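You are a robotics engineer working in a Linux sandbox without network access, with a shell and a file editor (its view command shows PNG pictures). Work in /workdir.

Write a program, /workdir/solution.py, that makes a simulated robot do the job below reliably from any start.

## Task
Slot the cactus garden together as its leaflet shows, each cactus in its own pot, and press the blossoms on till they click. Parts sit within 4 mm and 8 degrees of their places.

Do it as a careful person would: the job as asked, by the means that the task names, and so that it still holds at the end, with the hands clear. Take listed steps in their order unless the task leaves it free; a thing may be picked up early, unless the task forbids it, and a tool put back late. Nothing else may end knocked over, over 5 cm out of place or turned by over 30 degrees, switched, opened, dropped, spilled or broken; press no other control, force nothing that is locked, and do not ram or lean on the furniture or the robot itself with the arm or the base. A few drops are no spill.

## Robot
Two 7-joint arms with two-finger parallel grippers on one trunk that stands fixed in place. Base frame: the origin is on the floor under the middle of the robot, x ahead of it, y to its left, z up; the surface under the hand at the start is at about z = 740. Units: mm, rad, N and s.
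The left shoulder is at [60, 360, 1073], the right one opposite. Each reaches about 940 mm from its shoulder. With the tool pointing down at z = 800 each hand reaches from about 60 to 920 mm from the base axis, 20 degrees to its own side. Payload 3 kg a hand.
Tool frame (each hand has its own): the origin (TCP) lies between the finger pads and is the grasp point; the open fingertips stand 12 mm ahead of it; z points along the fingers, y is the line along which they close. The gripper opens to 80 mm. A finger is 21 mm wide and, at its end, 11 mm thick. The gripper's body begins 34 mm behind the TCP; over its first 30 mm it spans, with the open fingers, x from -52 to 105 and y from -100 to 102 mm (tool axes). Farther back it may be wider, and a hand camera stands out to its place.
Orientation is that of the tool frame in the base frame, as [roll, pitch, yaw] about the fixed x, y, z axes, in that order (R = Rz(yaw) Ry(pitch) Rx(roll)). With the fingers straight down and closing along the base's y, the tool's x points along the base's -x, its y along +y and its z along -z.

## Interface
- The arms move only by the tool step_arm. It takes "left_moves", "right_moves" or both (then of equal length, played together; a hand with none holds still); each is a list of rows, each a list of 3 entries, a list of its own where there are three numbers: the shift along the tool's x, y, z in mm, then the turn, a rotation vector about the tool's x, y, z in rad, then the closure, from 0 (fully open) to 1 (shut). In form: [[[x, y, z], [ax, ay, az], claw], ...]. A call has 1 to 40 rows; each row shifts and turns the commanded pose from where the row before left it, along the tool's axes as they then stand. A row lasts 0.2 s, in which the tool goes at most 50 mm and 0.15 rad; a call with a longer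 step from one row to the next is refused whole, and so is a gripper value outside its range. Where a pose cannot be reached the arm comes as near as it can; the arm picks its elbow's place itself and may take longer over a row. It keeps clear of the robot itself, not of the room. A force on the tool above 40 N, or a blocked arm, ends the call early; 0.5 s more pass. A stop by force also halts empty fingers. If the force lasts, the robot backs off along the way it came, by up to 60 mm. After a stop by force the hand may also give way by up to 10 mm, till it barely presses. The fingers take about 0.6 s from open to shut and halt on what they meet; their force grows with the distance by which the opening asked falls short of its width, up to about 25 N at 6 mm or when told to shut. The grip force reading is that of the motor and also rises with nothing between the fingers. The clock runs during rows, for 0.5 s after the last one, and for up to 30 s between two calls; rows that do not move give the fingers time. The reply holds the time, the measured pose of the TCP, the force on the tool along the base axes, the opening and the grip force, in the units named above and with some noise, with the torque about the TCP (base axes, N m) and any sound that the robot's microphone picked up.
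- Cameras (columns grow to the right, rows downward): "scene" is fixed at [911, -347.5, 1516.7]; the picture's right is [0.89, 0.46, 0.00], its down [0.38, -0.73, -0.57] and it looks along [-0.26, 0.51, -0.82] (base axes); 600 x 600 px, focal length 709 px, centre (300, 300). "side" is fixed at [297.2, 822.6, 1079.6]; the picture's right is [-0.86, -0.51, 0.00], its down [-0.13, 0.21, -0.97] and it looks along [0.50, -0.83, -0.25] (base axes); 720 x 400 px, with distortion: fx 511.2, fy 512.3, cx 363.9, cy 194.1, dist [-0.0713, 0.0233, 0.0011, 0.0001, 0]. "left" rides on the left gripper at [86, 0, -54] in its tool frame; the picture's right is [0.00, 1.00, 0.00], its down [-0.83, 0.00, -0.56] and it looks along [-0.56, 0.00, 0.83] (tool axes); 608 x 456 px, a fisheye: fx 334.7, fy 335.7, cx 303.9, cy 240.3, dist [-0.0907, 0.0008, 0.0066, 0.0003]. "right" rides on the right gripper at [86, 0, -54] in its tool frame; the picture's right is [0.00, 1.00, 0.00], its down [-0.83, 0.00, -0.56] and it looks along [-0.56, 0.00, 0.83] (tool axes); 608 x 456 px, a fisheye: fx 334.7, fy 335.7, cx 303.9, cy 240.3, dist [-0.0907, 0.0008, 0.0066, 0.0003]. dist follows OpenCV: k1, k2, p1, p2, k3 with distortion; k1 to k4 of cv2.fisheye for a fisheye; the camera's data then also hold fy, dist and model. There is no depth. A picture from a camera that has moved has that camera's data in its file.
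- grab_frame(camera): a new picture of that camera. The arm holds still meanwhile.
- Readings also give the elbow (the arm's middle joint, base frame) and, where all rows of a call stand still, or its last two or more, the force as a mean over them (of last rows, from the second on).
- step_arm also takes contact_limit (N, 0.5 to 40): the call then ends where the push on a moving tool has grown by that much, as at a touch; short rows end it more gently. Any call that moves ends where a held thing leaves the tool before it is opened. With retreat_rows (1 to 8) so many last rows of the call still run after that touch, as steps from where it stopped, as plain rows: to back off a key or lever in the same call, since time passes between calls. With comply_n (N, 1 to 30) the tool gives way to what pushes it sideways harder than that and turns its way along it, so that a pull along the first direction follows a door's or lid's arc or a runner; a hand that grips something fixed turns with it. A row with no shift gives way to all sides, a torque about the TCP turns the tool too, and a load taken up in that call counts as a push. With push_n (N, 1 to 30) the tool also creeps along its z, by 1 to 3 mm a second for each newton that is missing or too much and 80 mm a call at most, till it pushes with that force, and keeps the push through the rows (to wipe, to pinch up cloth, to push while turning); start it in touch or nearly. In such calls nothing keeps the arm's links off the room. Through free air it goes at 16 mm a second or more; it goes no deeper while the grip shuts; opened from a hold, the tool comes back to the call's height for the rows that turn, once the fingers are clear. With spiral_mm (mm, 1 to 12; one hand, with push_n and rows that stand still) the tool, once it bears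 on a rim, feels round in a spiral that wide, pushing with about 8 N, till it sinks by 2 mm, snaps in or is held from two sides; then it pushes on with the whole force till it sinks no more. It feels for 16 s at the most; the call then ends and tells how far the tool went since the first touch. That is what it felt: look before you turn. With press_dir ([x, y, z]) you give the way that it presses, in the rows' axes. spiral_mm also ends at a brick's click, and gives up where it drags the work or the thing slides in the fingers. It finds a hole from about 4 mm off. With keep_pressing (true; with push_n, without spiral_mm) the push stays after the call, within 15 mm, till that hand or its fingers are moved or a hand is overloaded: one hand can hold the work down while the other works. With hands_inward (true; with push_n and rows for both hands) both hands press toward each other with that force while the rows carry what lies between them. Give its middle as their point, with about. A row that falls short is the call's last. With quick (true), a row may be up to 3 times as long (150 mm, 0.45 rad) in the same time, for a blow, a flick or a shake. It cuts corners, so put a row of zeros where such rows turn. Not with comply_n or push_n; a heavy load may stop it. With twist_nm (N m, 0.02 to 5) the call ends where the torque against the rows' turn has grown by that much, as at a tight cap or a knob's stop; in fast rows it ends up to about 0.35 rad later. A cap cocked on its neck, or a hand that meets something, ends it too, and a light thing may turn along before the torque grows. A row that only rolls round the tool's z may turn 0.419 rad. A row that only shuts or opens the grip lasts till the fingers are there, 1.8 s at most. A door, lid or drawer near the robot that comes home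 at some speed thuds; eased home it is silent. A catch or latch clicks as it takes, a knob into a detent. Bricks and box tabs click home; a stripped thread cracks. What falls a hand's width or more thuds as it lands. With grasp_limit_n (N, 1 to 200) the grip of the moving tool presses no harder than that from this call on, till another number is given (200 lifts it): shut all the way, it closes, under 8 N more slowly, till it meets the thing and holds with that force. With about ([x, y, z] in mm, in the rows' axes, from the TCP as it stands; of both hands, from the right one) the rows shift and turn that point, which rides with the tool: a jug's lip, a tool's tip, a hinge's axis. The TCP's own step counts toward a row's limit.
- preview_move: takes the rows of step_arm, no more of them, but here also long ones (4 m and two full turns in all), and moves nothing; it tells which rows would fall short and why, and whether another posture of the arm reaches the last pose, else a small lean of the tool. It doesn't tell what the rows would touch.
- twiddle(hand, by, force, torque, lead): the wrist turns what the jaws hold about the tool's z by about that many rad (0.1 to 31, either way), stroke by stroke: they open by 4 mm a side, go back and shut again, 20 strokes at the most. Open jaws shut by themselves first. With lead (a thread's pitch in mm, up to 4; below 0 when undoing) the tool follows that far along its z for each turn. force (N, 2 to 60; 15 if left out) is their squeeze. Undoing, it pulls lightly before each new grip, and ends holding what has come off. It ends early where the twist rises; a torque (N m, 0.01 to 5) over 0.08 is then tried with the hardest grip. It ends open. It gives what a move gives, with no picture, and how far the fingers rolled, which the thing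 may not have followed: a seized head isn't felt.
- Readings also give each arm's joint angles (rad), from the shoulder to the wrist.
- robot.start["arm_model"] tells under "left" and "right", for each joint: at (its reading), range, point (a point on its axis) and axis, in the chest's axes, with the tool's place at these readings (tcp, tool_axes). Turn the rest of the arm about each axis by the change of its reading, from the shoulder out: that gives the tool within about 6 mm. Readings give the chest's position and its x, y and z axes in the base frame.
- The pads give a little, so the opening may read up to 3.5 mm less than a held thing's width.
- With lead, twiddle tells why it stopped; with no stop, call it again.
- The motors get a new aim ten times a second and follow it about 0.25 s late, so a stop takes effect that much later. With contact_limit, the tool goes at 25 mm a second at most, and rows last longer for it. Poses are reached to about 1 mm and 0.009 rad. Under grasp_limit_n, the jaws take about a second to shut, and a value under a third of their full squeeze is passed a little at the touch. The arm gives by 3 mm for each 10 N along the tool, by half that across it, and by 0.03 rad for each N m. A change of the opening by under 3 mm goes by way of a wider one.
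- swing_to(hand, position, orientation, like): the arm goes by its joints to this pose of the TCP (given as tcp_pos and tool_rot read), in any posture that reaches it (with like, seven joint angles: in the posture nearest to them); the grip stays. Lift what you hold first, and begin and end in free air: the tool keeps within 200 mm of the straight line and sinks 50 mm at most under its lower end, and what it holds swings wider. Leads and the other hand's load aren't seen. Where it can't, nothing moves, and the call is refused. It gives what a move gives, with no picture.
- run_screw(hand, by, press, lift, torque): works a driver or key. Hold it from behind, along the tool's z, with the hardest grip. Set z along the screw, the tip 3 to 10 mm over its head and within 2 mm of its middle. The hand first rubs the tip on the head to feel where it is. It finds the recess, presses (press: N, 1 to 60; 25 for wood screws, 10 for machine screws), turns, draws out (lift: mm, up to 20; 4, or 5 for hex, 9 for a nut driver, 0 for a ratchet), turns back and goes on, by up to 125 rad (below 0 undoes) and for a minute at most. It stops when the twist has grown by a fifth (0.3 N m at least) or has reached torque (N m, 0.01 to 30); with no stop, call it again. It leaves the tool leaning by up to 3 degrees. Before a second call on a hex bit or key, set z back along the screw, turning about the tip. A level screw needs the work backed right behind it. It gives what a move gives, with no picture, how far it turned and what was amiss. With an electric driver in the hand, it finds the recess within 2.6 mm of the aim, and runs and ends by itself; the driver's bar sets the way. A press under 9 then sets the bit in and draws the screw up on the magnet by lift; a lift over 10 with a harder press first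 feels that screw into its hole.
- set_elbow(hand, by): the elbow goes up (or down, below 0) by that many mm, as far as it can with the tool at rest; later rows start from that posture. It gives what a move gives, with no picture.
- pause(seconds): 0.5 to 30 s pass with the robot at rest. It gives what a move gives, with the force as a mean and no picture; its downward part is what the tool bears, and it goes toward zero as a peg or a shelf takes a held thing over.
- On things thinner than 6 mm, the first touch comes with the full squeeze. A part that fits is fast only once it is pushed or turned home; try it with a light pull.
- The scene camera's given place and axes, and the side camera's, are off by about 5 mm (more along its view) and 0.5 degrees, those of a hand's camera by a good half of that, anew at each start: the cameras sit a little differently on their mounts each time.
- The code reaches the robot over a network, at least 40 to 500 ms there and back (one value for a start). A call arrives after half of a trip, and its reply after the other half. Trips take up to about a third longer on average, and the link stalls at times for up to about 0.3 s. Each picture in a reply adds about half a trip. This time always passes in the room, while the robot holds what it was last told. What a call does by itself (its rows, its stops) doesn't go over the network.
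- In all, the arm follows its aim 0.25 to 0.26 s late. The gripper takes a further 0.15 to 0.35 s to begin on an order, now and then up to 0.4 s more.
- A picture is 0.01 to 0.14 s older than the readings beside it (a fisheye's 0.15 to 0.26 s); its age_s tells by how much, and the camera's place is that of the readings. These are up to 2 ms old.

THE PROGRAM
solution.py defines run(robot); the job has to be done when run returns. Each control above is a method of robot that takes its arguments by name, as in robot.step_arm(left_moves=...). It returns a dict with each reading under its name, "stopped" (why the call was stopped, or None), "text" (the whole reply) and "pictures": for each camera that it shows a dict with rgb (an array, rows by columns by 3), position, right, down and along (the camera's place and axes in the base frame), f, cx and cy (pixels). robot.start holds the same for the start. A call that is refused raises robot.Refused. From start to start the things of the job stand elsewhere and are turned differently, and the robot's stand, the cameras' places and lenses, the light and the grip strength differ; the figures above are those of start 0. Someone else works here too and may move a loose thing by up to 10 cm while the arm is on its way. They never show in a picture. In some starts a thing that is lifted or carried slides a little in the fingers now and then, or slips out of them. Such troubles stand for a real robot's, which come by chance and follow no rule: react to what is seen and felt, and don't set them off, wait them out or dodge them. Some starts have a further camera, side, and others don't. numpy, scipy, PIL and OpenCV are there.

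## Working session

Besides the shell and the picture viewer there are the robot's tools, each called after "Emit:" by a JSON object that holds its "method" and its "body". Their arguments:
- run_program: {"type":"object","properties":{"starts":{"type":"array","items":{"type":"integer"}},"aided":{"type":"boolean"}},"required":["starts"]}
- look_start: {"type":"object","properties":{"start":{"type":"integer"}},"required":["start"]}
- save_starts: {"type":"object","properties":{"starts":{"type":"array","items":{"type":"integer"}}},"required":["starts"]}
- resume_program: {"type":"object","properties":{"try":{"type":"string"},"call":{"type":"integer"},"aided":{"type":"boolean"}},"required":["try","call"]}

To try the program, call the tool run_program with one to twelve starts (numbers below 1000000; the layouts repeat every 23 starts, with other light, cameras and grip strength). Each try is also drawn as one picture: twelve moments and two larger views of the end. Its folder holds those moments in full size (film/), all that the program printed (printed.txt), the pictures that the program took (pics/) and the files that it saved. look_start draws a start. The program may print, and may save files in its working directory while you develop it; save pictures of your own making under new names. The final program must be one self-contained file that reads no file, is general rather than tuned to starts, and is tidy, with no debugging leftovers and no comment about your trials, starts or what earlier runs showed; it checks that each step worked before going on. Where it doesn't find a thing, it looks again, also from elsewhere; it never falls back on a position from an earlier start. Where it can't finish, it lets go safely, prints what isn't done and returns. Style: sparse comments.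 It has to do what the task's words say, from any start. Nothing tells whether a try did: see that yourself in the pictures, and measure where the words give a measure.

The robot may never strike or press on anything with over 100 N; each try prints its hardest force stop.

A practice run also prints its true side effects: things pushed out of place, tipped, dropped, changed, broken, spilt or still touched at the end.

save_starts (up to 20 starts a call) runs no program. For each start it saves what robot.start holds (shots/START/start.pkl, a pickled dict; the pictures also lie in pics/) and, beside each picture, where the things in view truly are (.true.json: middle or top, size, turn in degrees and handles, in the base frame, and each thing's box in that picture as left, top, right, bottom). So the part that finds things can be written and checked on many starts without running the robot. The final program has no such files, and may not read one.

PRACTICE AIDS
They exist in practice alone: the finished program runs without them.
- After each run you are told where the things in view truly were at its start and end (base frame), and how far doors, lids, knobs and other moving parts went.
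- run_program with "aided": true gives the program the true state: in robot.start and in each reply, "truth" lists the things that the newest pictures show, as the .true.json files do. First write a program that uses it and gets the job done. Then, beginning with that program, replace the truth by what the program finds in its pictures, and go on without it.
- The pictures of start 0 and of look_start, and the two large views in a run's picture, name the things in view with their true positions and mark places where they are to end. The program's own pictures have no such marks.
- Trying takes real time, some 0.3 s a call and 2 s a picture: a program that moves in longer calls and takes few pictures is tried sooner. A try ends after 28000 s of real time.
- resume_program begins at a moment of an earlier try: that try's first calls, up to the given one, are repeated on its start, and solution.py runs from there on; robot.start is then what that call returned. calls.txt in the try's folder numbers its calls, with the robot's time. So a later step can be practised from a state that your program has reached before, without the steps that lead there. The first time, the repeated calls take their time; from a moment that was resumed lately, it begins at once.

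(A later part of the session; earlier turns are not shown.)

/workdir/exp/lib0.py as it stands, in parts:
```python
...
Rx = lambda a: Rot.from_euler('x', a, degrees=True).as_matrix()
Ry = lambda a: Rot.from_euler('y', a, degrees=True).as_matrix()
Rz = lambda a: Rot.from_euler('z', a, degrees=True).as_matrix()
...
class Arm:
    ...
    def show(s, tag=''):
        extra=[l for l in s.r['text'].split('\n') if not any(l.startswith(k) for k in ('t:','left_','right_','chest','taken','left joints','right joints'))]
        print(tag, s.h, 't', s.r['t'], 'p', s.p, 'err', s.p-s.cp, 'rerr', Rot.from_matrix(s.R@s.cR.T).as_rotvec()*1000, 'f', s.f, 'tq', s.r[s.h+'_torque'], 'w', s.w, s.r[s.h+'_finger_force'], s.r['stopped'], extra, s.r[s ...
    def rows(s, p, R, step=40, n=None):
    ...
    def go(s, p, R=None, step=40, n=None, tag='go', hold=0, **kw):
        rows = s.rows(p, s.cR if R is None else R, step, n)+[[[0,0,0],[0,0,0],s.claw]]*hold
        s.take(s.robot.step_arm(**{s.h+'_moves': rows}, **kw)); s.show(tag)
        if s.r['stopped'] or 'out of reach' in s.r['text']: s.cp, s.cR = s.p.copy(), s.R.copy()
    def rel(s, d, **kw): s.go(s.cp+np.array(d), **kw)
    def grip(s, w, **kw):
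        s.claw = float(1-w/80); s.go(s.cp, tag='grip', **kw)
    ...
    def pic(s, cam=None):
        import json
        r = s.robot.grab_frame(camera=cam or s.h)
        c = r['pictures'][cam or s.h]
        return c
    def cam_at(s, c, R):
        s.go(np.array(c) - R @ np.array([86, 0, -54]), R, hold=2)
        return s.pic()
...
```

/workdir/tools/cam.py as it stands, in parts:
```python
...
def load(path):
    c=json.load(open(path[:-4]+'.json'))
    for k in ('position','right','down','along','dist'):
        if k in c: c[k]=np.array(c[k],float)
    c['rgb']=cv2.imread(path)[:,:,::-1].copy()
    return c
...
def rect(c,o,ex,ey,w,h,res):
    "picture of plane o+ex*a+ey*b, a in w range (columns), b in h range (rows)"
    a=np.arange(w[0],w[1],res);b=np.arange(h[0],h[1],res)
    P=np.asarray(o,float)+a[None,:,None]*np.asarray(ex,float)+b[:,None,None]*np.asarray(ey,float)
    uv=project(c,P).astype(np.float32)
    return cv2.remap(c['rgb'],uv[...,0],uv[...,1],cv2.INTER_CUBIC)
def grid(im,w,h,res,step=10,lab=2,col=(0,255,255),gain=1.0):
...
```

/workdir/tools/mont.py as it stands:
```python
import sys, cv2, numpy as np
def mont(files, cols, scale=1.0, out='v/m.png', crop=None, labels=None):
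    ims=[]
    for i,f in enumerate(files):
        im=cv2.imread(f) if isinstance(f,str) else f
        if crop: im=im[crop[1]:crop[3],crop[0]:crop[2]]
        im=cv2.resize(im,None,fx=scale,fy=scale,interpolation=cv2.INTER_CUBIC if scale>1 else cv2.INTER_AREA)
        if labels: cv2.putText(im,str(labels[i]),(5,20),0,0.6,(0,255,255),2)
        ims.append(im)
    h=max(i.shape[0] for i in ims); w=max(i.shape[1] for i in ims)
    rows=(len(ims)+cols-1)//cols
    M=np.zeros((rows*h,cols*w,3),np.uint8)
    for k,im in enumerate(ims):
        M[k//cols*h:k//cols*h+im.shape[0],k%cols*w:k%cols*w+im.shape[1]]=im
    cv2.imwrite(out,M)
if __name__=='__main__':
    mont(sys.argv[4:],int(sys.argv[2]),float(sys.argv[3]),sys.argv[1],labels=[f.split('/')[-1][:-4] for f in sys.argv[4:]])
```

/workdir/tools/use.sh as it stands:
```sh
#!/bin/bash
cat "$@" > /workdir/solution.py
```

Emit:
{"method": "run_program", "body": {"starts": [0], "aided": true}}

```text
start 0: the program ran to its end; ended at 141 s after 108 calls; force stops 4, the hardest at 57 N; side effects: none; picture: runs/006_start0/film.png
truly, at the start (base frame, mm): garden base middle [705.0, 135.0, 748.0], turned -90.0 degrees; picket fence middle [616.0, 134.0, 780.0], turned -90.0 degrees; yellow sign middle [590.0, 358.0, 768.0], turned -80.0 degrees; blue pot middle [807.0, 73.0, 756.0], turned -85.0 degrees; broad round cactus half middle [638.0, 367.0, 789.0], turned -80.0 degrees; pegged round cactus half middle [730.0, -37.0, 793.0], turned 2.0 degrees; orange pot middle [804.0, 232.0, 756.0], turned -100.0 degrees; broad tall cactus half middle [766.0, 389.0, 801.0], turned -80.0 degrees; pegged tall cactus half middle [733.0, -118.0, 806.0], turned 2.0 degrees; cream pot middle [843.0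, -128.0, 756.0], turned 11.0 degrees; broad paddle cactus half middle [702.0, 378.0, 793.0], turned -80.0 degrees; pegged paddle cactus half middle [732.0, -79.0, 796.0], turned 2.0 degrees; pink blossom middle [655.0, -41.0, 769.0], turned 2.0 degrees; pink blossom middle [658.0, -121.0, 769.0], turned 2.0 degrees; pink blossom middle [620.0, -83.0, 769.0], turned 2.0 degrees; fence block middle [616.0, 134.0, 748.0], turned -90.0 degrees
truly, at the end (base frame, mm): garden base middle [705.0, 135.0, 748.0], turned -90.0 degrees; picket fence middle [615.0, 134.0, 780.0], turned -90.0 degrees; yellow sign middle [588.0, 358.0, 768.0], turned -80.0 degrees; blue pot middle [807.0, 73.0, 756.0], turned -85.0 degrees; broad round cactus half middle [638.0, 370.0, 812.0], turned -80.0 degrees; pegged round cactus half middle [730.0, -37.0, 793.0], turned 2.0 degrees; orange pot middle [804.0, 232.0, 756.0], turned -100.0 degrees; broad tall cactus half middle [772.0, 348.0, 777.0], turned -80.0 degrees; pegged tall cactus half middle [733.0, -118.0, 806.0], turned 2.0 degrees; cream pot middle [843.0, -128.0, 756.0], turned 11.0 degrees; broad paddle cactus half middle [654.0, 370.0, 764.0], turned -80.0 degrees; pegged paddle cactus half middle [732.0, -79.0, 796.0], turned 2.0 degrees; pink blossom middle [655.0, -41.0, 769.0], turned 2.0 degrees; pink blossom middle [658.0, -121.0, 769.0], turned 2.0 degrees; pink blossom middle [620.0, -83.0, 769.0], turned 2.0 degrees; fence block middle [615.0, 134.0, 748.0], turned -90.0 degrees
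.5 p [615.5 134.2 802.5] err [-0.5  0.2  0.5] rerr [-6.01 13.59  2.16] f [0.  0.3 1.1] tq [-0.01, -0.01, 0.01] w 24.0 0.0 None ['stops so far: 4, the hardest at 57 N'] 
grip left t 123.8 p [615.5 134.3 802.5] err [-0.5  0.3  0.5] rerr [-6.01 13.59  2.16] f [-0.2  0.4 -0.2] tq [0.0, -0.04, 0.01] w 4.3 24.2 None ['stops so far: 4, the hardest at 57 N'] 
go left t 125.4 p [616.2 132.7 843.9] err [ 0.2 -1.3  1.9] rerr [-6.01 13.59  2.16] f [-0.2  1.  -1.4] tq [-0.05, -0.01, 0.01] w 4.3 25.5 None ['stops so far: 4, the hardest at 57 N'] 
go left t 126.9 p [616.8 133.2 999.5] err [ 0.8 -0.8 -0.5] rerr [-6.01 13.59  2.16] f [ 0.4 -0.4 -1. ] tq [0.01, 0.04, 0.01] w 4.3 25.2 None ['stops so far: 4, the hardest at 57 N'] 
go left t 130.0 p [ 501.9   29.8 1011. ] err [ 1.9 -0.2  1. ] rerr [-2.56 16.01 -4.57] f [-0.4  0.5  0.6] tq [-0.01, 0.04, -0.01] w 4.3 24.6 None ['stops so far: 4, the hardest at 57 N'] 
go left t 131.2 p [501.3  30.3 973.6] err [1.3 0.3 1.6] rerr [-2.56 10.01 -6.58] f [-0.2  0.6 -0.3] tq [0.01, 0.01, -0.01] w 4.3 25.0 None ['stops so far: 4, the hardest at 57 N'] 
go left t 132.1 p [ 501.    31.6 1011.6] err [1.  1.6 1.6] rerr [-2.55 12.01 -6.58] f [ 0.5 -0.3 -0.5] tq [-0.01, 0.04, -0.01] w 4.3 25.4 None ['stops so far: 4, the hardest at 57 N'] 
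go left t 135.2 p [ 617.7  134.4 1000.5] err [1.7 0.4 0.5] rerr [-3.02 10.59  4.19] f [-0.1 -0.2  0.1] tq [0.01, -0.02, 0.01] w 4.3 25.3 None ['stops so far: 4, the hardest at 57 N'] 
go left t 136.8 p [616.8 133.9 826.3] err [ 0.8 -0.1 -0.7] rerr [-2.98  9.6  -3.81] f [ 0.1 -0.4 -0.1] tq [-0.03, -0.03, -0.01] w 4.3 25.0 None ['stops so far: 4, the hardest at 57 N'] 
go left t 138.7 p [616.  132.8 812.3] err [ 0.  -1.2 10.3] rerr [-1.99 10.6  -2.81] f [-0.6 -0.6 -1.3] tq [0.02, -0.01, -0.03] w 4.3 25.4 stopped in row 6 (left hand): the force on the tool changed by as much as was asked; the commanded pose now lies on the row's line, as far along as the tool got ['stops so far: 4, the hardest at 57 N', "stopped in row 6 (left hand): the force on the tool changed by as much as was asked; the commanded pose now lies on the row's line, as far along as the tool got"] 
grip left t 139.8 p [616.1 132.8 812.3] err [0.1 0.  0. ] rerr [0. 0. 0.] f [ 0.7 -0.2  0.7] tq [0.0, -0.02, -0.02] w 24.3 0.1 None ['stops so far: 4, the hardest at 57 N'] 
go left t 141.4 p [614.7 135.5 979.3] err [-1.3  1.5 -0.7] rerr [0. 0. 0.] f [ 1.2  1.1 -0.3] tq [-0.04, 0.01, 0.02] w 24.3 0.0 None ['stops so far: 4, the hardest at 57 N']
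```

```bash
cd /workdir; sed -i "s/'taken','left joints'/'taken','stop','left joints'/; s/s.r\['stopped'\], extra/(s.r['stopped'] or '')[:70], extra/" exp/lib0.py; grep -n "stopped in\|reach" runs/006_start0/printed.txt | cut -c1-260; python3 tools/mont.py v/a.png 3 1.05 $(ls runs/006_start0/pics/*_left.png | sed -n 2,7p);  python3 tools/mont.py v/b.png 3 1.05 $(ls runs/006_start0/pics/*_right.png | sed -n 3,7p) $(ls runs/006_start0/pics/*_left.png | sed -n '8,9p;16,17p')
```

```text
3:go left t 4.6 p [702.6 135.4 889.7] err [-42.85   0.4   52.84] rerr [ 1.32 -1.39 -0.31] f [-0.3 -0.5 -0.5] tq [-0.02, 0.0, 0.0] w 80.1 0.2 None ['left hand out of reach, approached as far as the arm can: row 4 (row 4: the arm is stretched; short by 33.0 mm a
4:go left t 5.5 p [703.  134.9 887.6] err [-42.45  -0.1  100.74] rerr [ 1.32 -1.39 -0.31] f [ 0.1 -0.5  1.1] tq [-0.01, 0.02, 0.03] w 80.1 0.0 None ['left hand out of reach, approached as far as the arm can: row 1 (row 1: the arm is stretched; short by 33.0 mm
5:go left t 7.1 p [707.1 145.5 873.9] err [-38.35 -77.5  107.04] rerr [-1.32 -1.39  0.31] f [-0.2  0.  -0.3] tq [0.0, 0.03, -0.01] w 80.1 0.0 None ['left hand out of reach, approached as far as the arm can: row 1 (row 1: the arm is stretched; short by 19.0 mm 
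6:go left t 8.8 p [707.  143.7 869.7] err [-38.45  96.7  102.84] rerr [-0.49 -5.39 -1.26] f [-0.2  0.5  0.1] tq [0.0, 0.01, -0.03] w 80.1 0.1 None ['left hand out of reach, approached as far as the arm can: row 1 (row 1: the arm is stretched; short by 35.0 mm 
7:go left t 9.7 p [707.1 143.7 869.9] err [-140.35   70.7    93.04] rerr [-0.49 -5.39 -1.26] f [ 0.1 -0.4 -0.4] tq [0.03, 0.0, 0.01] w 80.1 0.0 None ['left hand out of reach, approached as far as the arm can: row 1 (row 1: the arm is stretched; short by 36.0 m
8:go left t 10.5 p [708.2 145.9 869.2] err [-136.25  -86.1    92.34] rerr [-0.49 -5.39 -1.26] f [0.7 0.3 0.1] tq [0.03, -0.01, 0.0] w 80.1 0.0 None ['left hand out of reach, approached as far as the arm can: row 1 (row 1: the arm is stretched; short by 36.0 mm
19:go left t 33.5 p [ 519.9   10.9 1007.8] err [19.9 30.9 -2.2] rerr [-45.45  16.4  -17.22] f [ 0.4 -0.1  0.3] tq [0.02, 0.01, 0.06] w 5.1 24.6 stopped in row 13 (right hand): the force on the tool passed its limit at 57 N (the readings are from after the stop
24:go left t 41.7 p [766.6 393.2 864.6] err [ 0.6  4.2 17.6] rerr [ 0.64 -3.54  7.67] f [ 0.3 -1.2 -0.6] tq [-0.01, -0.01, -0.01] w 5.1 24.8 stopped in row 5 (left hand): the force on the tool changed by as much as was asked; the commanded pose now lies on the
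34:go left t 56.8 p [ 504.6   -3.7 1005.7] err [ 4.6 16.3 -4.3] rerr [-32.64  13.89   6.82] f [-0.1  0.4 -0.7] tq [0.03, 0.03, -0.01] w 4.5 25.1 stopped in row 12 (right hand): the force on the tool passed its limit at 42 N (the readings are from after the sto
39:go left t 64.8 p [703.8 378.9 847.1] err [ 1.8  0.9 17.1] rerr [-0.98 -5.86  6.68] f [0.1 0.4 0.2] tq [-0.02, -0.01, 0.0] w 4.5 25.1 stopped in row 5 (left hand): the force on the tool changed by as much as was asked; the commanded pose now lies on the row'
45:go left t 72.7 p [639.1 367.2 828.5] err [1.1 0.2 6.5] rerr [-1.82 -7.01 -4.32] f [0.7 0.6 1.9] tq [-0.01, -0.04, -0.01] w 24.0 0.6 stopped in row 3 (left hand): the force on the tool changed by as much as was asked; the commanded pose now lies on the row's
54:go left t 91.6 p [639.6 368.6 855.2] err [ 1.6  1.6 33.2] rerr [-1.27  1.39  5.67] f [ 0.2 -0.5  0.6] tq [0.01, -0.02, 0.0] w 4.4 25.4 stopped in row 2 (left hand): the force on the tool changed by as much as was asked; the commanded pose now lies on the ro
60:go left t 98.7 p [597.3 357.2 822.4] err [ 7.3 -0.8 51.4] rerr [  7.92 -73.34   1.85] f [0.5 0.  1. ] tq [0.03, -0.07, -0.02] w 23.3 0.2 stopped in row 1 (left hand): the force on the tool changed by as much as was asked; the commanded pose now lies on the 
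65:go left t 107.2 p [507.  -16.4 980.1] err [ 7.   3.6 26.6] rerr [-96.57  -6.31   6.3 ] f [-0.1  0.2  0.5] tq [-0.03, -0.01, 0.01] w 1.1 0.0 stopped in row 3 (left hand): the force on the tool passed its limit at 40 N (the readings are from after the stop); 
68:go left t 112.7 p [593.8 360.5 825.5] err [ 3.8  2.5 29.5] rerr [19.56 -7.33 -2.42] f [0.  0.6 3.4] tq [0.0, -0.21, 0.01] w 0.0 0.1 stopped in row 6 (left hand): the force on the tool passed its limit at 40 N (the readings are from after the stop); the comm
69:go left t 113.8 p [593.9 360.2 825. ] err [ 3.9  2.2 54. ] rerr [-0.76 -7.24  2.88] f [ 0.2 -0.4  0.8] tq [0.04, -0.04, 0.01] w 0.0 0.1 stopped in row 2 (left hand): the force on the tool changed by as much as was asked; the commanded pose now lies on the r
84:go left t 138.7 p [616.  132.8 812.3] err [ 0.  -1.2 10.3] rerr [-1.99 10.6  -2.81] f [-0.6 -0.6 -1.3] tq [0.02, -0.01, -0.03] w 4.3 25.4 stopped in row 6 (left hand): the force on the tool changed by as much as was asked; the commanded pose now lies on the
```

View /workdir/v/a.png

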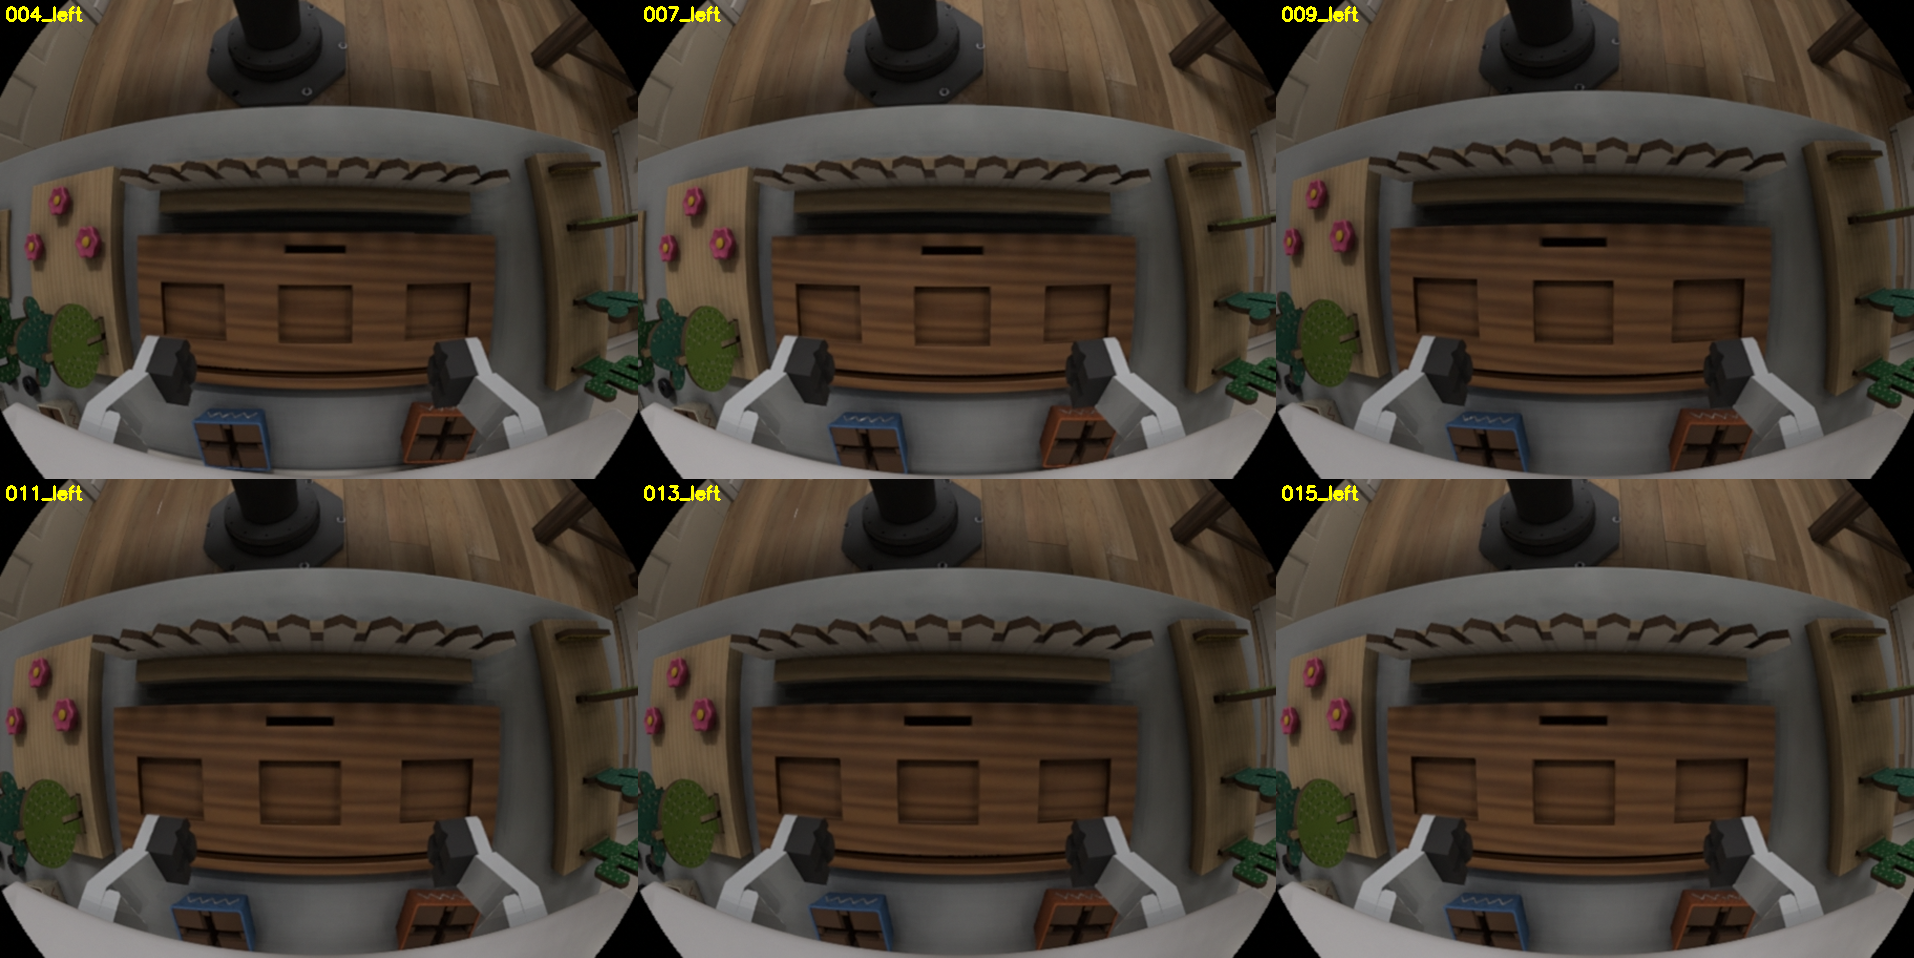

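View /workdir/v/b.png

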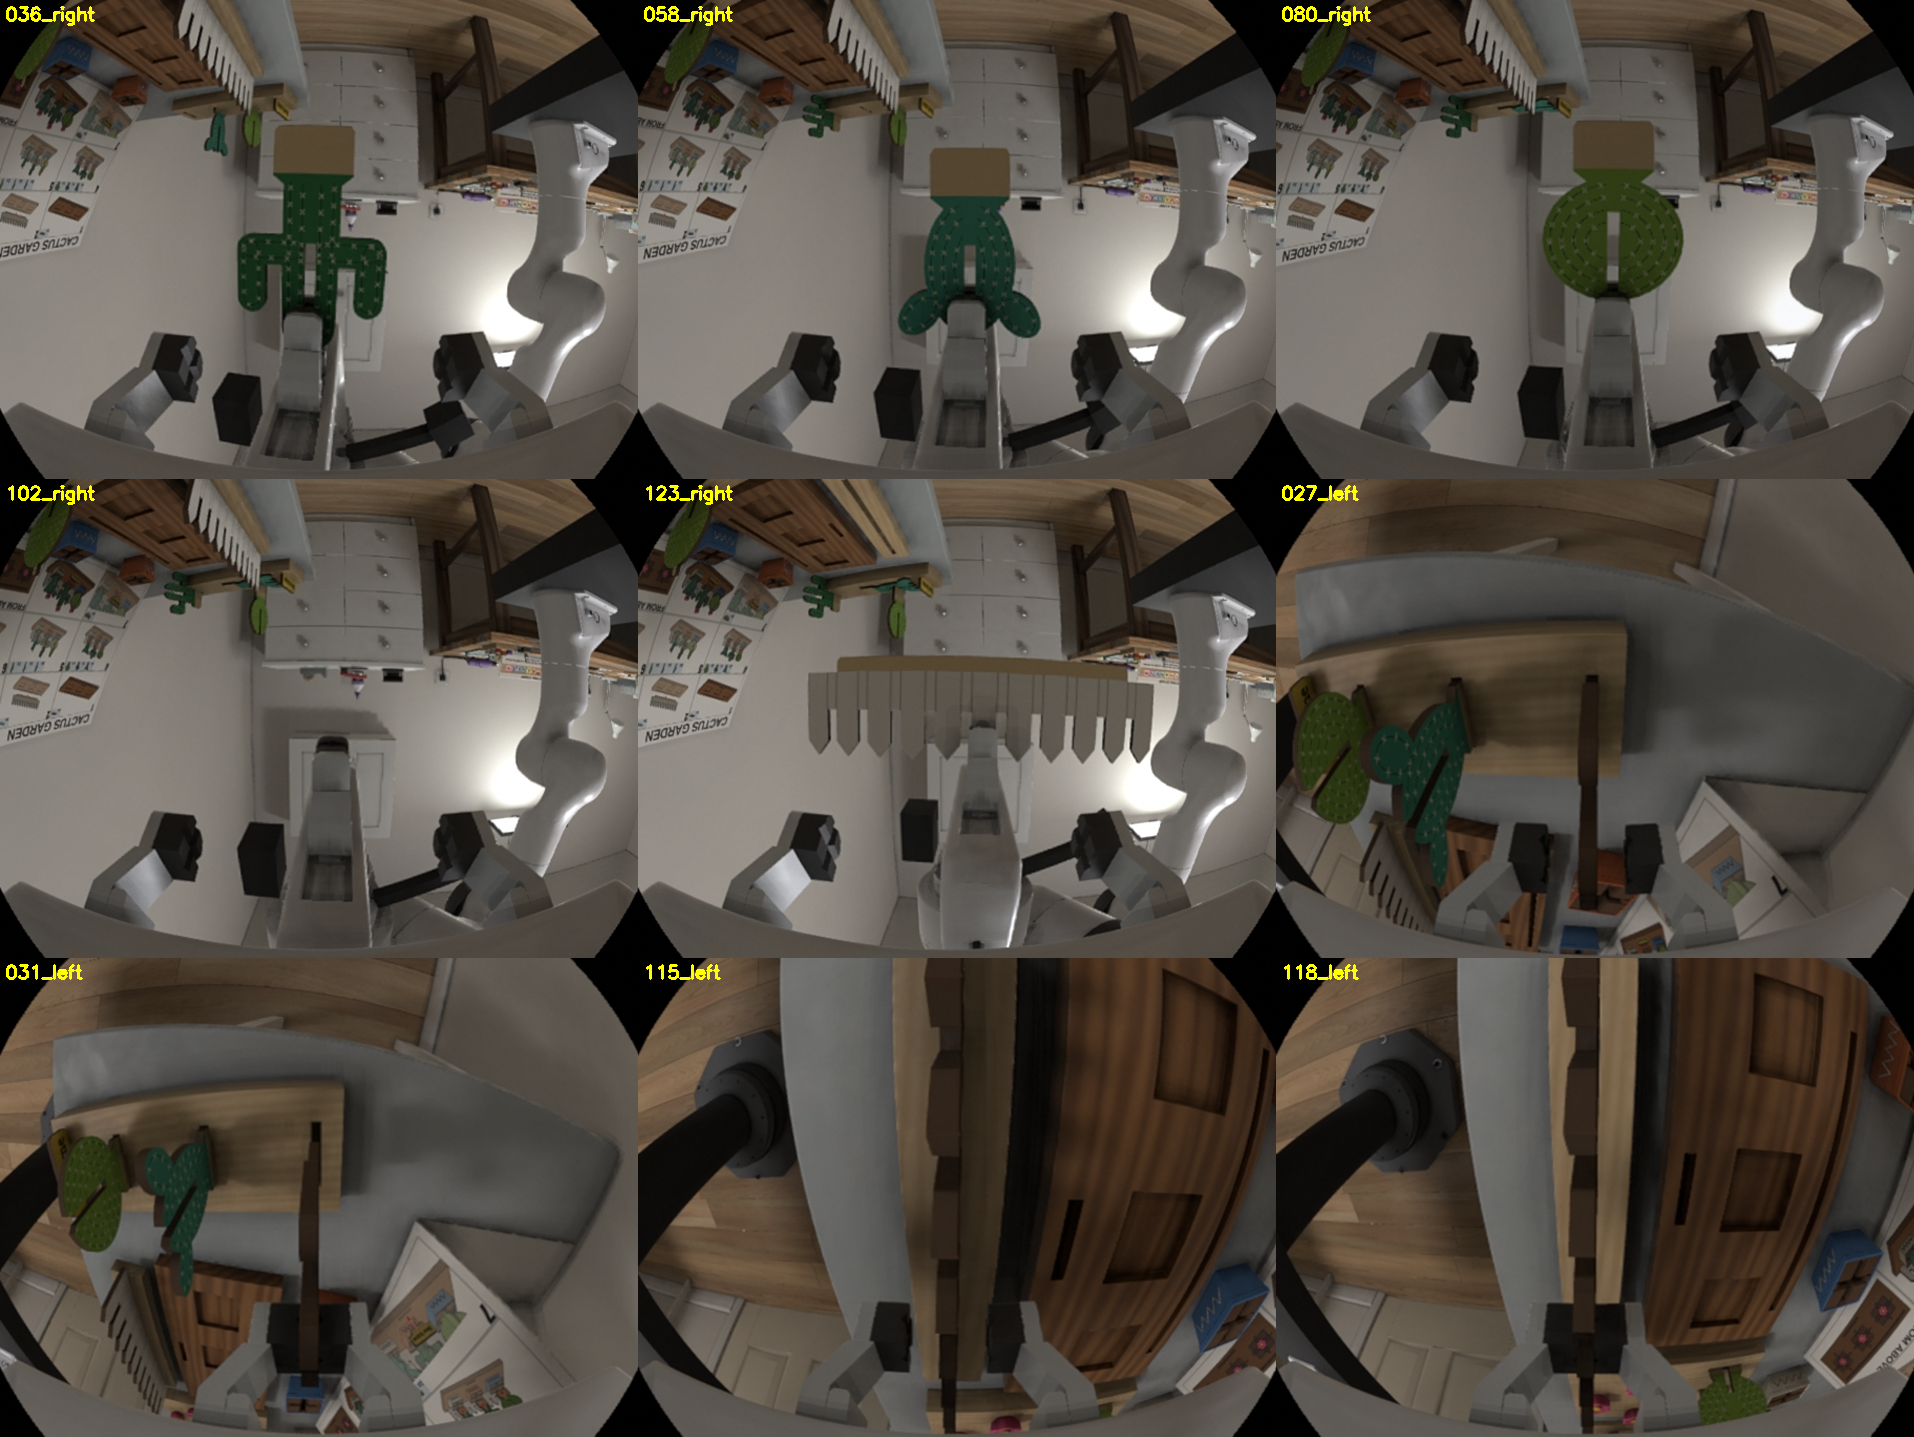

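```bash
cd /workdir; python3 - <<'E'
import sys,glob; sys.path.insert(0,'tools')
from cam import *
from mont import mont
d='runs/006_start0/pics/'
w=(-145,145);h=(-65,65);res=0.16
a=grid(rect(load(d+'013_left.png'),[705,135,756],[0,1,0],[1,0,0],w,h,res),w,h,res,gain=2.5)
cv2.imwrite('v/a.png',a)
d='runs/003_start0/pics/'
w=(-40,40);h=(-40,40);res=0.125
a=grid(rect(load(d+'010_left.png'),[807,73,772],[-0.087,0.996,0],[0.996,0.087,0],w,h,res),w,h,res,gain=2.5)
b=grid(rect(load(d+'012_left.png'),[804,232,772],[0.174,0.985,0],[0.985,-0.174,0],w,h,res),w,h,res,gain=2.5)
mont([a,b],2,1,'v/b.png')
E
```

```text
(no output)
```

View /workdir/v/a.png

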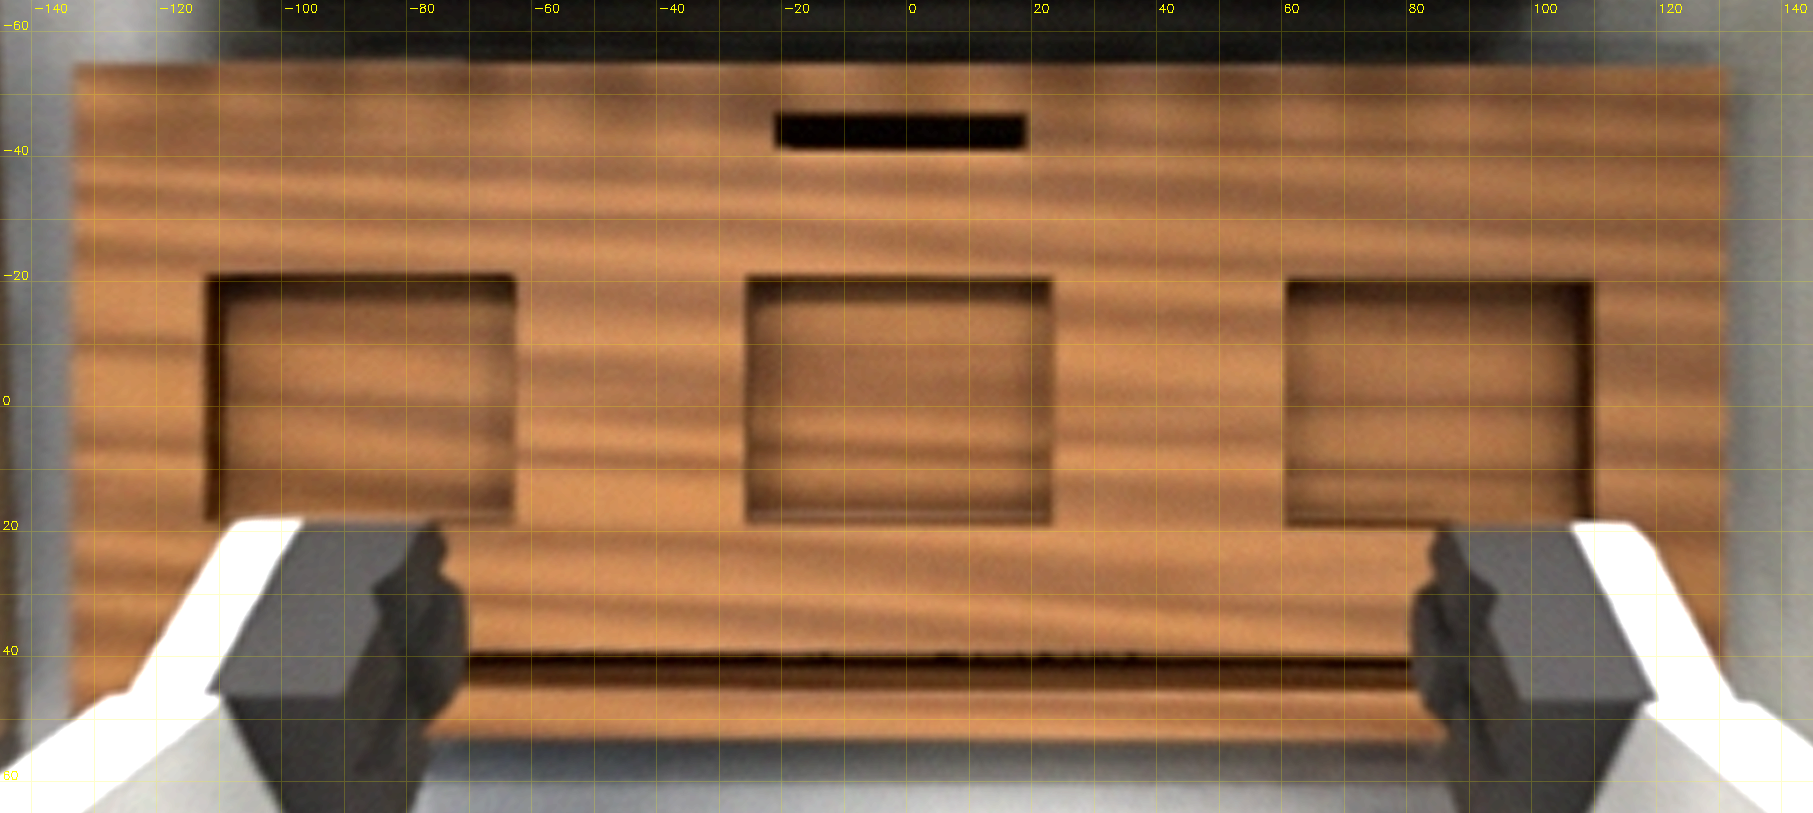

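View /workdir/v/b.png

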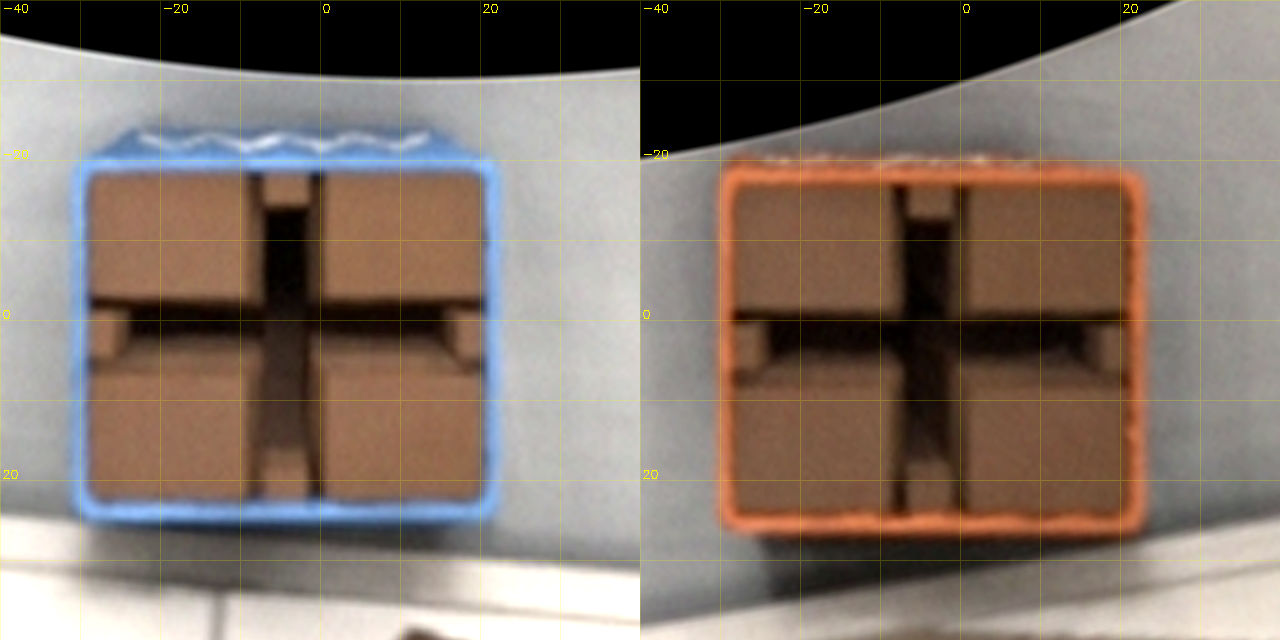

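```bash
cd /workdir; cat > exp/e3.py <<'E'
def run(robot):
    L, R = Arm(robot,'left'), Arm(robot,'right')
    T={}
    for t in robot.start['truth']: T.setdefault(t['name'],[]).append(t)
    C=lambda n,i=0: np.array(T[n][i]['centre'])
    Rl=Rx(-55.6)@Rz(90)@D
    L.go([520,260,1030],Rz(90)@D)
    L.cam_at([500,40,950],Rl)
    def show(h, yaws=(0,)):
        R.go([500,-260,1020],D); R.go([500,-260,950+h],D); R.go([500,-110,950+h],D,hold=2); L.pic()
        for y in yaws[1:]:
            R.go([500,-130,950+h],Rz(y)@D,hold=2); L.pic()
        R.go([500,-260,950+h],D); R.go([500,-260,1020],D)
    R.go([577,-260,1020],D)
    for n,top in (('pegged tall cactus half',868),('pegged paddle cactus half',848),('pegged round cactus half',842)):
        c=C(n); yaw=T[n][0]['yaw']; G=Rz(yaw)@D
        R.go([c[0],-200,960],G); R.go([c[0],c[1],930],G); R.grip(20)
        g=np.array([c[0],c[1],top-8])
        R.go(g+[0,0,30]); R.go(g,step=15,contact_limit=8); R.pic(); R.grip(0); R.rel([0,0,40],step=10); R.go([c[0],-200,1000])
        show(T[n][0]['size'][2]/2-8)
        if 'round' not in n:
            R.go([700,-300,900],G); R.go([700,-300+(0 if 'tall' in n else -40),880],G); R.grip(20);R.go([700,-300,980],G)
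        else:
            R.go([c[0],-200,1000],G); R.go(g+[0,0,60]); R.go(g+[0,0,25]); R.go(g,step=4,contact_limit=5); R.grip(20); R.go([c[0],c[1],930])
    c=min((C('pink blossom',i) for i in range(3)),key=lambda c:c[0])
    R.go([c[0],c[1],900],D); R.grip(45); R.go([c[0]+70,c[1]-50,830]);R.pic(); R.go([c[0],c[1],830]); R.pic(); R.go([c[0],c[1],776],contact_limit=8); R.pic(); R.grip(0); R.rel([0,0,30],step=8); R.pic()
    R.go([c[0],-200,900]); R.go([500,-260,1020],D)
    R.go([500,-260,975],D); R.go([500,-100,975],D,hold=2); L.pic()
    R.go([500,-120,975],Rz(-90)@D,hold=2); R.go([500,-85,975],hold=2);L.pic(); R.go([500,-120,975])
    R.go([500,-100,960],Rx(70)@Rz(-90)@D,hold=2); L.pic(); R.go([500,-80,960],hold=2);L.pic()
    R.go([500,-260,1020],Rz(-90)@D); R.go([c[0],-200,900],D); R.go([c[0],c[1],800]); R.go([c[0],c[1],776],step=4,contact_limit=5); R.grip(45); R.go([c[0],c[1],900])
    c=C('cream pot'); G=Rz(11-90)@D; G=Rz(11)@Ry(-25)@D
    R.go([c[0]-60,c[1]-20,900],G); R.grip(70); R.go([c[0],c[1],830]); R.pic(); R.go([c[0],c[1],770],contact_limit=8); R.pic(); R.grip(0); R.rel([0,0,30],step=8); R.pic()
    R.go([700,-260,950]); R.go([500,-260,1020],Ry(-25)@D);R.go([500,-260,965]); R.go([500,-110,965],hold=2); L.pic()
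    R.go([500,-130,965],Rz(90)@Ry(-25)@D,hold=2); L.pic()
    R.go([500,-130,965],Rx(25)@Rz(90)@Ry(-25)@D,hold=2); L.pic()
E
tools/use.sh exp/lib0.py exp/e3.py
```

```text
(no output)
```

Emit:
{"method": "run_program", "body": {"starts": [0], "aided": true}}

```text
start 0: the program ran to its end; ended at 144 s after 111 calls; force stops 0; side effects: cg pot cream is still touched; picture: runs/007_start0/film.png
truly, at the start (base frame, mm): garden base middle [705.0, 135.0, 748.0], turned -90.0 degrees; picket fence middle [616.0, 134.0, 780.0], turned -90.0 degrees; yellow sign middle [590.0, 358.0, 768.0], turned -80.0 degrees; blue pot middle [807.0, 73.0, 756.0], turned -85.0 degrees; broad round cactus half middle [638.0, 367.0, 789.0], turned -80.0 degrees; pegged round cactus half middle [730.0, -37.0, 793.0], turned 2.0 degrees; orange pot middle [804.0, 232.0, 756.0], turned -100.0 degrees; broad tall cactus half middle [766.0, 389.0, 801.0], turned -80.0 degrees; pegged tall cactus half middle [733.0, -118.0, 806.0], turned 2.0 degrees; cream pot middle [843.0, -128.0, 756.0], turned 11.0 degrees; broad paddle cactus half middle [702.0, 378.0, 793.0], turned -80.0 degrees; pegged paddle cactus half middle [732.0, -79.0, 796.0], turned 2.0 degrees; pink blossom middle [655.0, -41.0, 769.0], turned 2.0 degrees; pink blossom middle [658.0, -121.0, 769.0], turned 2.0 degrees; pink blossom middle [620.0, -83.0, 769.0], turned 2.0 degrees; fence block middle [616.0, 134.0, 748.0], turned -90.0 degrees
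truly, at the end (base frame, mm): garden base middle [705.0, 135.0, 748.0], turned -90.0 degrees; picket fence middle [616.0, 134.0, 780.0], turned -90.0 degrees; yellow sign middle [590.0, 358.0, 768.0], turned -80.0 degrees; blue pot middle [807.0, 73.0, 756.0], turned -85.0 degrees; broad round cactus half middle [638.0, 367.0, 789.0], turned -80.0 degrees; pegged round cactus half middle [730.0, -37.0, 793.0], turned 2.0 degrees; orange pot middle [804.0, 232.0, 756.0], turned -100.0 degrees; broad tall cactus half middle [766.0, 389.0, 801.0], turned -80.0 degrees; pegged tall cactus half middle [724.0, -347.0, 749.0], turned -33.0 degrees; cream pot middle [501.0, -126.0, 952.0], turned 90.0 degrees; broad paddle cactus half middle [702.0, 378.0, 793.0], turned -80.0 degrees; pegged paddle cactus half middle [751.0, -351.0, 763.0], turned 69.0 degrees; pink blossom middle [656.0, -42.0, 769.0], turned 2.0 degrees; pink blossom middle [658.0, -121.0, 769.0], turned 2.0 degrees; pink blossom middle [616.0, -108.0, 773.0], turned -1.0 degrees; fence block middle [616.0, 134.0, 748.0], turned -90.0 degrees
3.6  3.  -2.6] f [0.4 0.5 0.6] tq [0.02, 0.03, -0.01] w 23.9 24.7  ['right hand out of reach, approached as far as the arm can: row 4 (row 4: the arm would meet the other arm; short by 17.0 mm and 0.0 rad)'] 
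go right t 118.6 p [620.2 -89.5 797.7] err [ 0.2 -6.5 21.7] rerr [-2.    0.01 -0.99] f [0.4 0.2 0.5] tq [-0.01, 0.0, 0.04] w 23.9 25.0  ['right hand out of reach, approached as far as the arm can: row 5 (row 5: the arm would meet the other arm; short by 4.0 mm and 0.0 rad)'] 
grip right t 119.8 p [620.3 -89.5 797.7] err [0.1 0.  0. ] rerr [0. 0. 1.] f [ 0.2 -0.3  0.1] tq [-0.02, 0.01, 0.0] w 44.8 0.1  [] 
go right t 120.9 p [621.  -85.3 900.4] err [ 1.  -2.3  0.4] rerr [ 1.99 -2.01  1.  ] f [ 0.2 -0.7 -0.2] tq [-0.05, 0.0, 0.02] w 44.8 0.0  [] 
go right t 122.5 p [ 783.3 -149.4  900.8] err [ 0.3 -1.4  0.8] rerr [2.75 2.91 0.12] f [ 0.2 -1.1  0.6] tq [0.0, 0.03, 0.01] w 44.8 0.0  [] 
grip right t 123.7 p [ 782.6 -148.5  900.1] err [-0.4 -0.5  0.1] rerr [0.97 2.57 1.28] f [ 0.1 -0.7  0.9] tq [-0.03, 0.0, 0.04] w 69.8 0.1  [] 
go right t 124.8 p [ 843.8 -127.9  830.1] err [0.8 0.1 0.1] rerr [0.59 4.53 1.28] f [ 0.   0.1 -0.2] tq [-0.01, -0.01, 0.01] w 69.8 0.0  [] 
go right t 128.0 p [ 842.8 -128.3  771.4] err [-0.2 -0.3  1.4] rerr [ 0.65 -0.55 -0.14] f [-0.1  0.6 -0.4] tq [0.0, -0.05, 0.02] w 69.8 0.0  [] 
grip right t 129.7 p [ 842.7 -128.3  770.9] err [-0.3 -0.3  0.9] rerr [ 0.97  2.56 -0.72] f [ 0.6 -0.2 -0.4] tq [-0.01, -0.01, 0.02] w 43.8 24.9  [] 
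go right t 131.1 p [ 843.7 -128.8  799.3] err [ 0.7 -0.8 -0.7] rerr [ 0.97  2.56 -0.72] f [-0.6 -0.4 -0.7] tq [0.02, 0.0, -0.01] w 43.8 24.4  [] 
go right t 133.3 p [ 700.1 -260.3  947.6] err [ 0.1 -0.3 -2.4] rerr [2.24 0.78 4.7 ] f [ 0.  -0.4  0.3] tq [0.02, 0.01, 0.04] w 43.8 25.1  [] 
go right t 135.1 p [ 501.1 -260.7 1018.2] err [ 1.1 -0.7 -1.8] rerr [ 2.35 -2.67  2.69] f [ 0.3 -0.5 -0.7] tq [-0.01, -0.01, 0.01] w 43.8 24.8  [] 
go right t 136.1 p [ 501.9 -261.6  964.3] err [ 1.9 -1.6 -0.7] rerr [ 0.54 -2.67  1.84] f [-0.1  0.8 -0.2] tq [-0.03, -0.02, 0.02] w 43.8 24.7  [] 
go right t 137.9 p [ 499.7 -112.8  964.4] err [-0.3 -2.8 -0.6] rerr [2.35 0.34 4.69] f [-0.6  0.7 -0.8] tq [-0.03, -0.01, 0.02] w 43.8 25.0  [] 
go right t 141.6 p [ 501.7 -132.3  964.4] err [ 1.7 -2.3 -0.6] rerr [ 3.67  2.34 -2.1 ] f [-0.2  0.3 -0.8] tq [0.0, -0.02, 0.02] w 43.8 24.9  [] 
go right t 143.4 p [ 500.5 -131.7  965.7] err [ 0.5 -1.7  0.7] rerr [ 2.34 -1.02  0.58] f [-0.9  0.5 -0.5] tq [0.0, 0.0, 0.0] w 43.8 24.7  []
```

```bash
cd /workdir; grep -n "stopped in\|reach" runs/007_start0/printed.txt | cut -c1-90,150-330; ls runs/007_start0/pics/*.png | xargs -n1 basename | tr '\n' ' '; python3 - <<'E'
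import sys,glob; sys.path.insert(0,'tools')
from mont import mont
import cv2,numpy as np
fs=sorted(glob.glob('runs/007_start0/pics/*_left.png'))[2:]
G=lambda f:np.clip(cv2.imread(f)*1.6,0,255).astype(np.uint8)
mont([G(f) for f in fs],5,1.3,'v/a.png',crop=(160,90,450,400),labels=[f[-12:-4] for f in fs])
fs=sorted(glob.glob('runs/007_start0/pics/*_right.png'))[1:]
mont([G(f) for f in fs],4,0.8,'v/b.png',labels=[f[-13:-4] for f in fs])
E
```

```text
54:go right t 77.2 p [730.4 -37.5 851.5] err [ 0.4 -0.5 17.5] rerr [-1.42 -5.05 -1.32] f [ 4 (right hand): the force on the tool changed by as muc [] 
75:go right t 116.5 p [621.3 -94.4 813.3] err [  1.3 -11.4  13.3] rerr [ 3.6  3.  -2.6] f and out of reach, approached as far as the arm can: row 4 (row 4: the arm would meet the other arm; short by 17.0 mm and 0.0 rad)'] 
76:go right t 118.6 p [620.2 -89.5 797.7] err [ 0.2 -6.5 21.7] rerr [-2.    0.01 -0.99] f nd out of reach, approached as far as the arm can: row 5 (row 5: the arm would meet the other arm; short by 4.0 mm and 0.0 rad)'] 
000_left.png 000_right.png 000_scene.png 000_side.png 004_left.png 012_right.png 021_left.png 035_right.png 043_left.png 058_right.png 066_left.png 081_right.png 083_right.png 085_right.png 089_right.png 095_left.png 099_left.png 103_left.png 105_left.png 117_right.png 119_right.png 123_right.png 129_left.png 131_left.png 133_left.png 
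```

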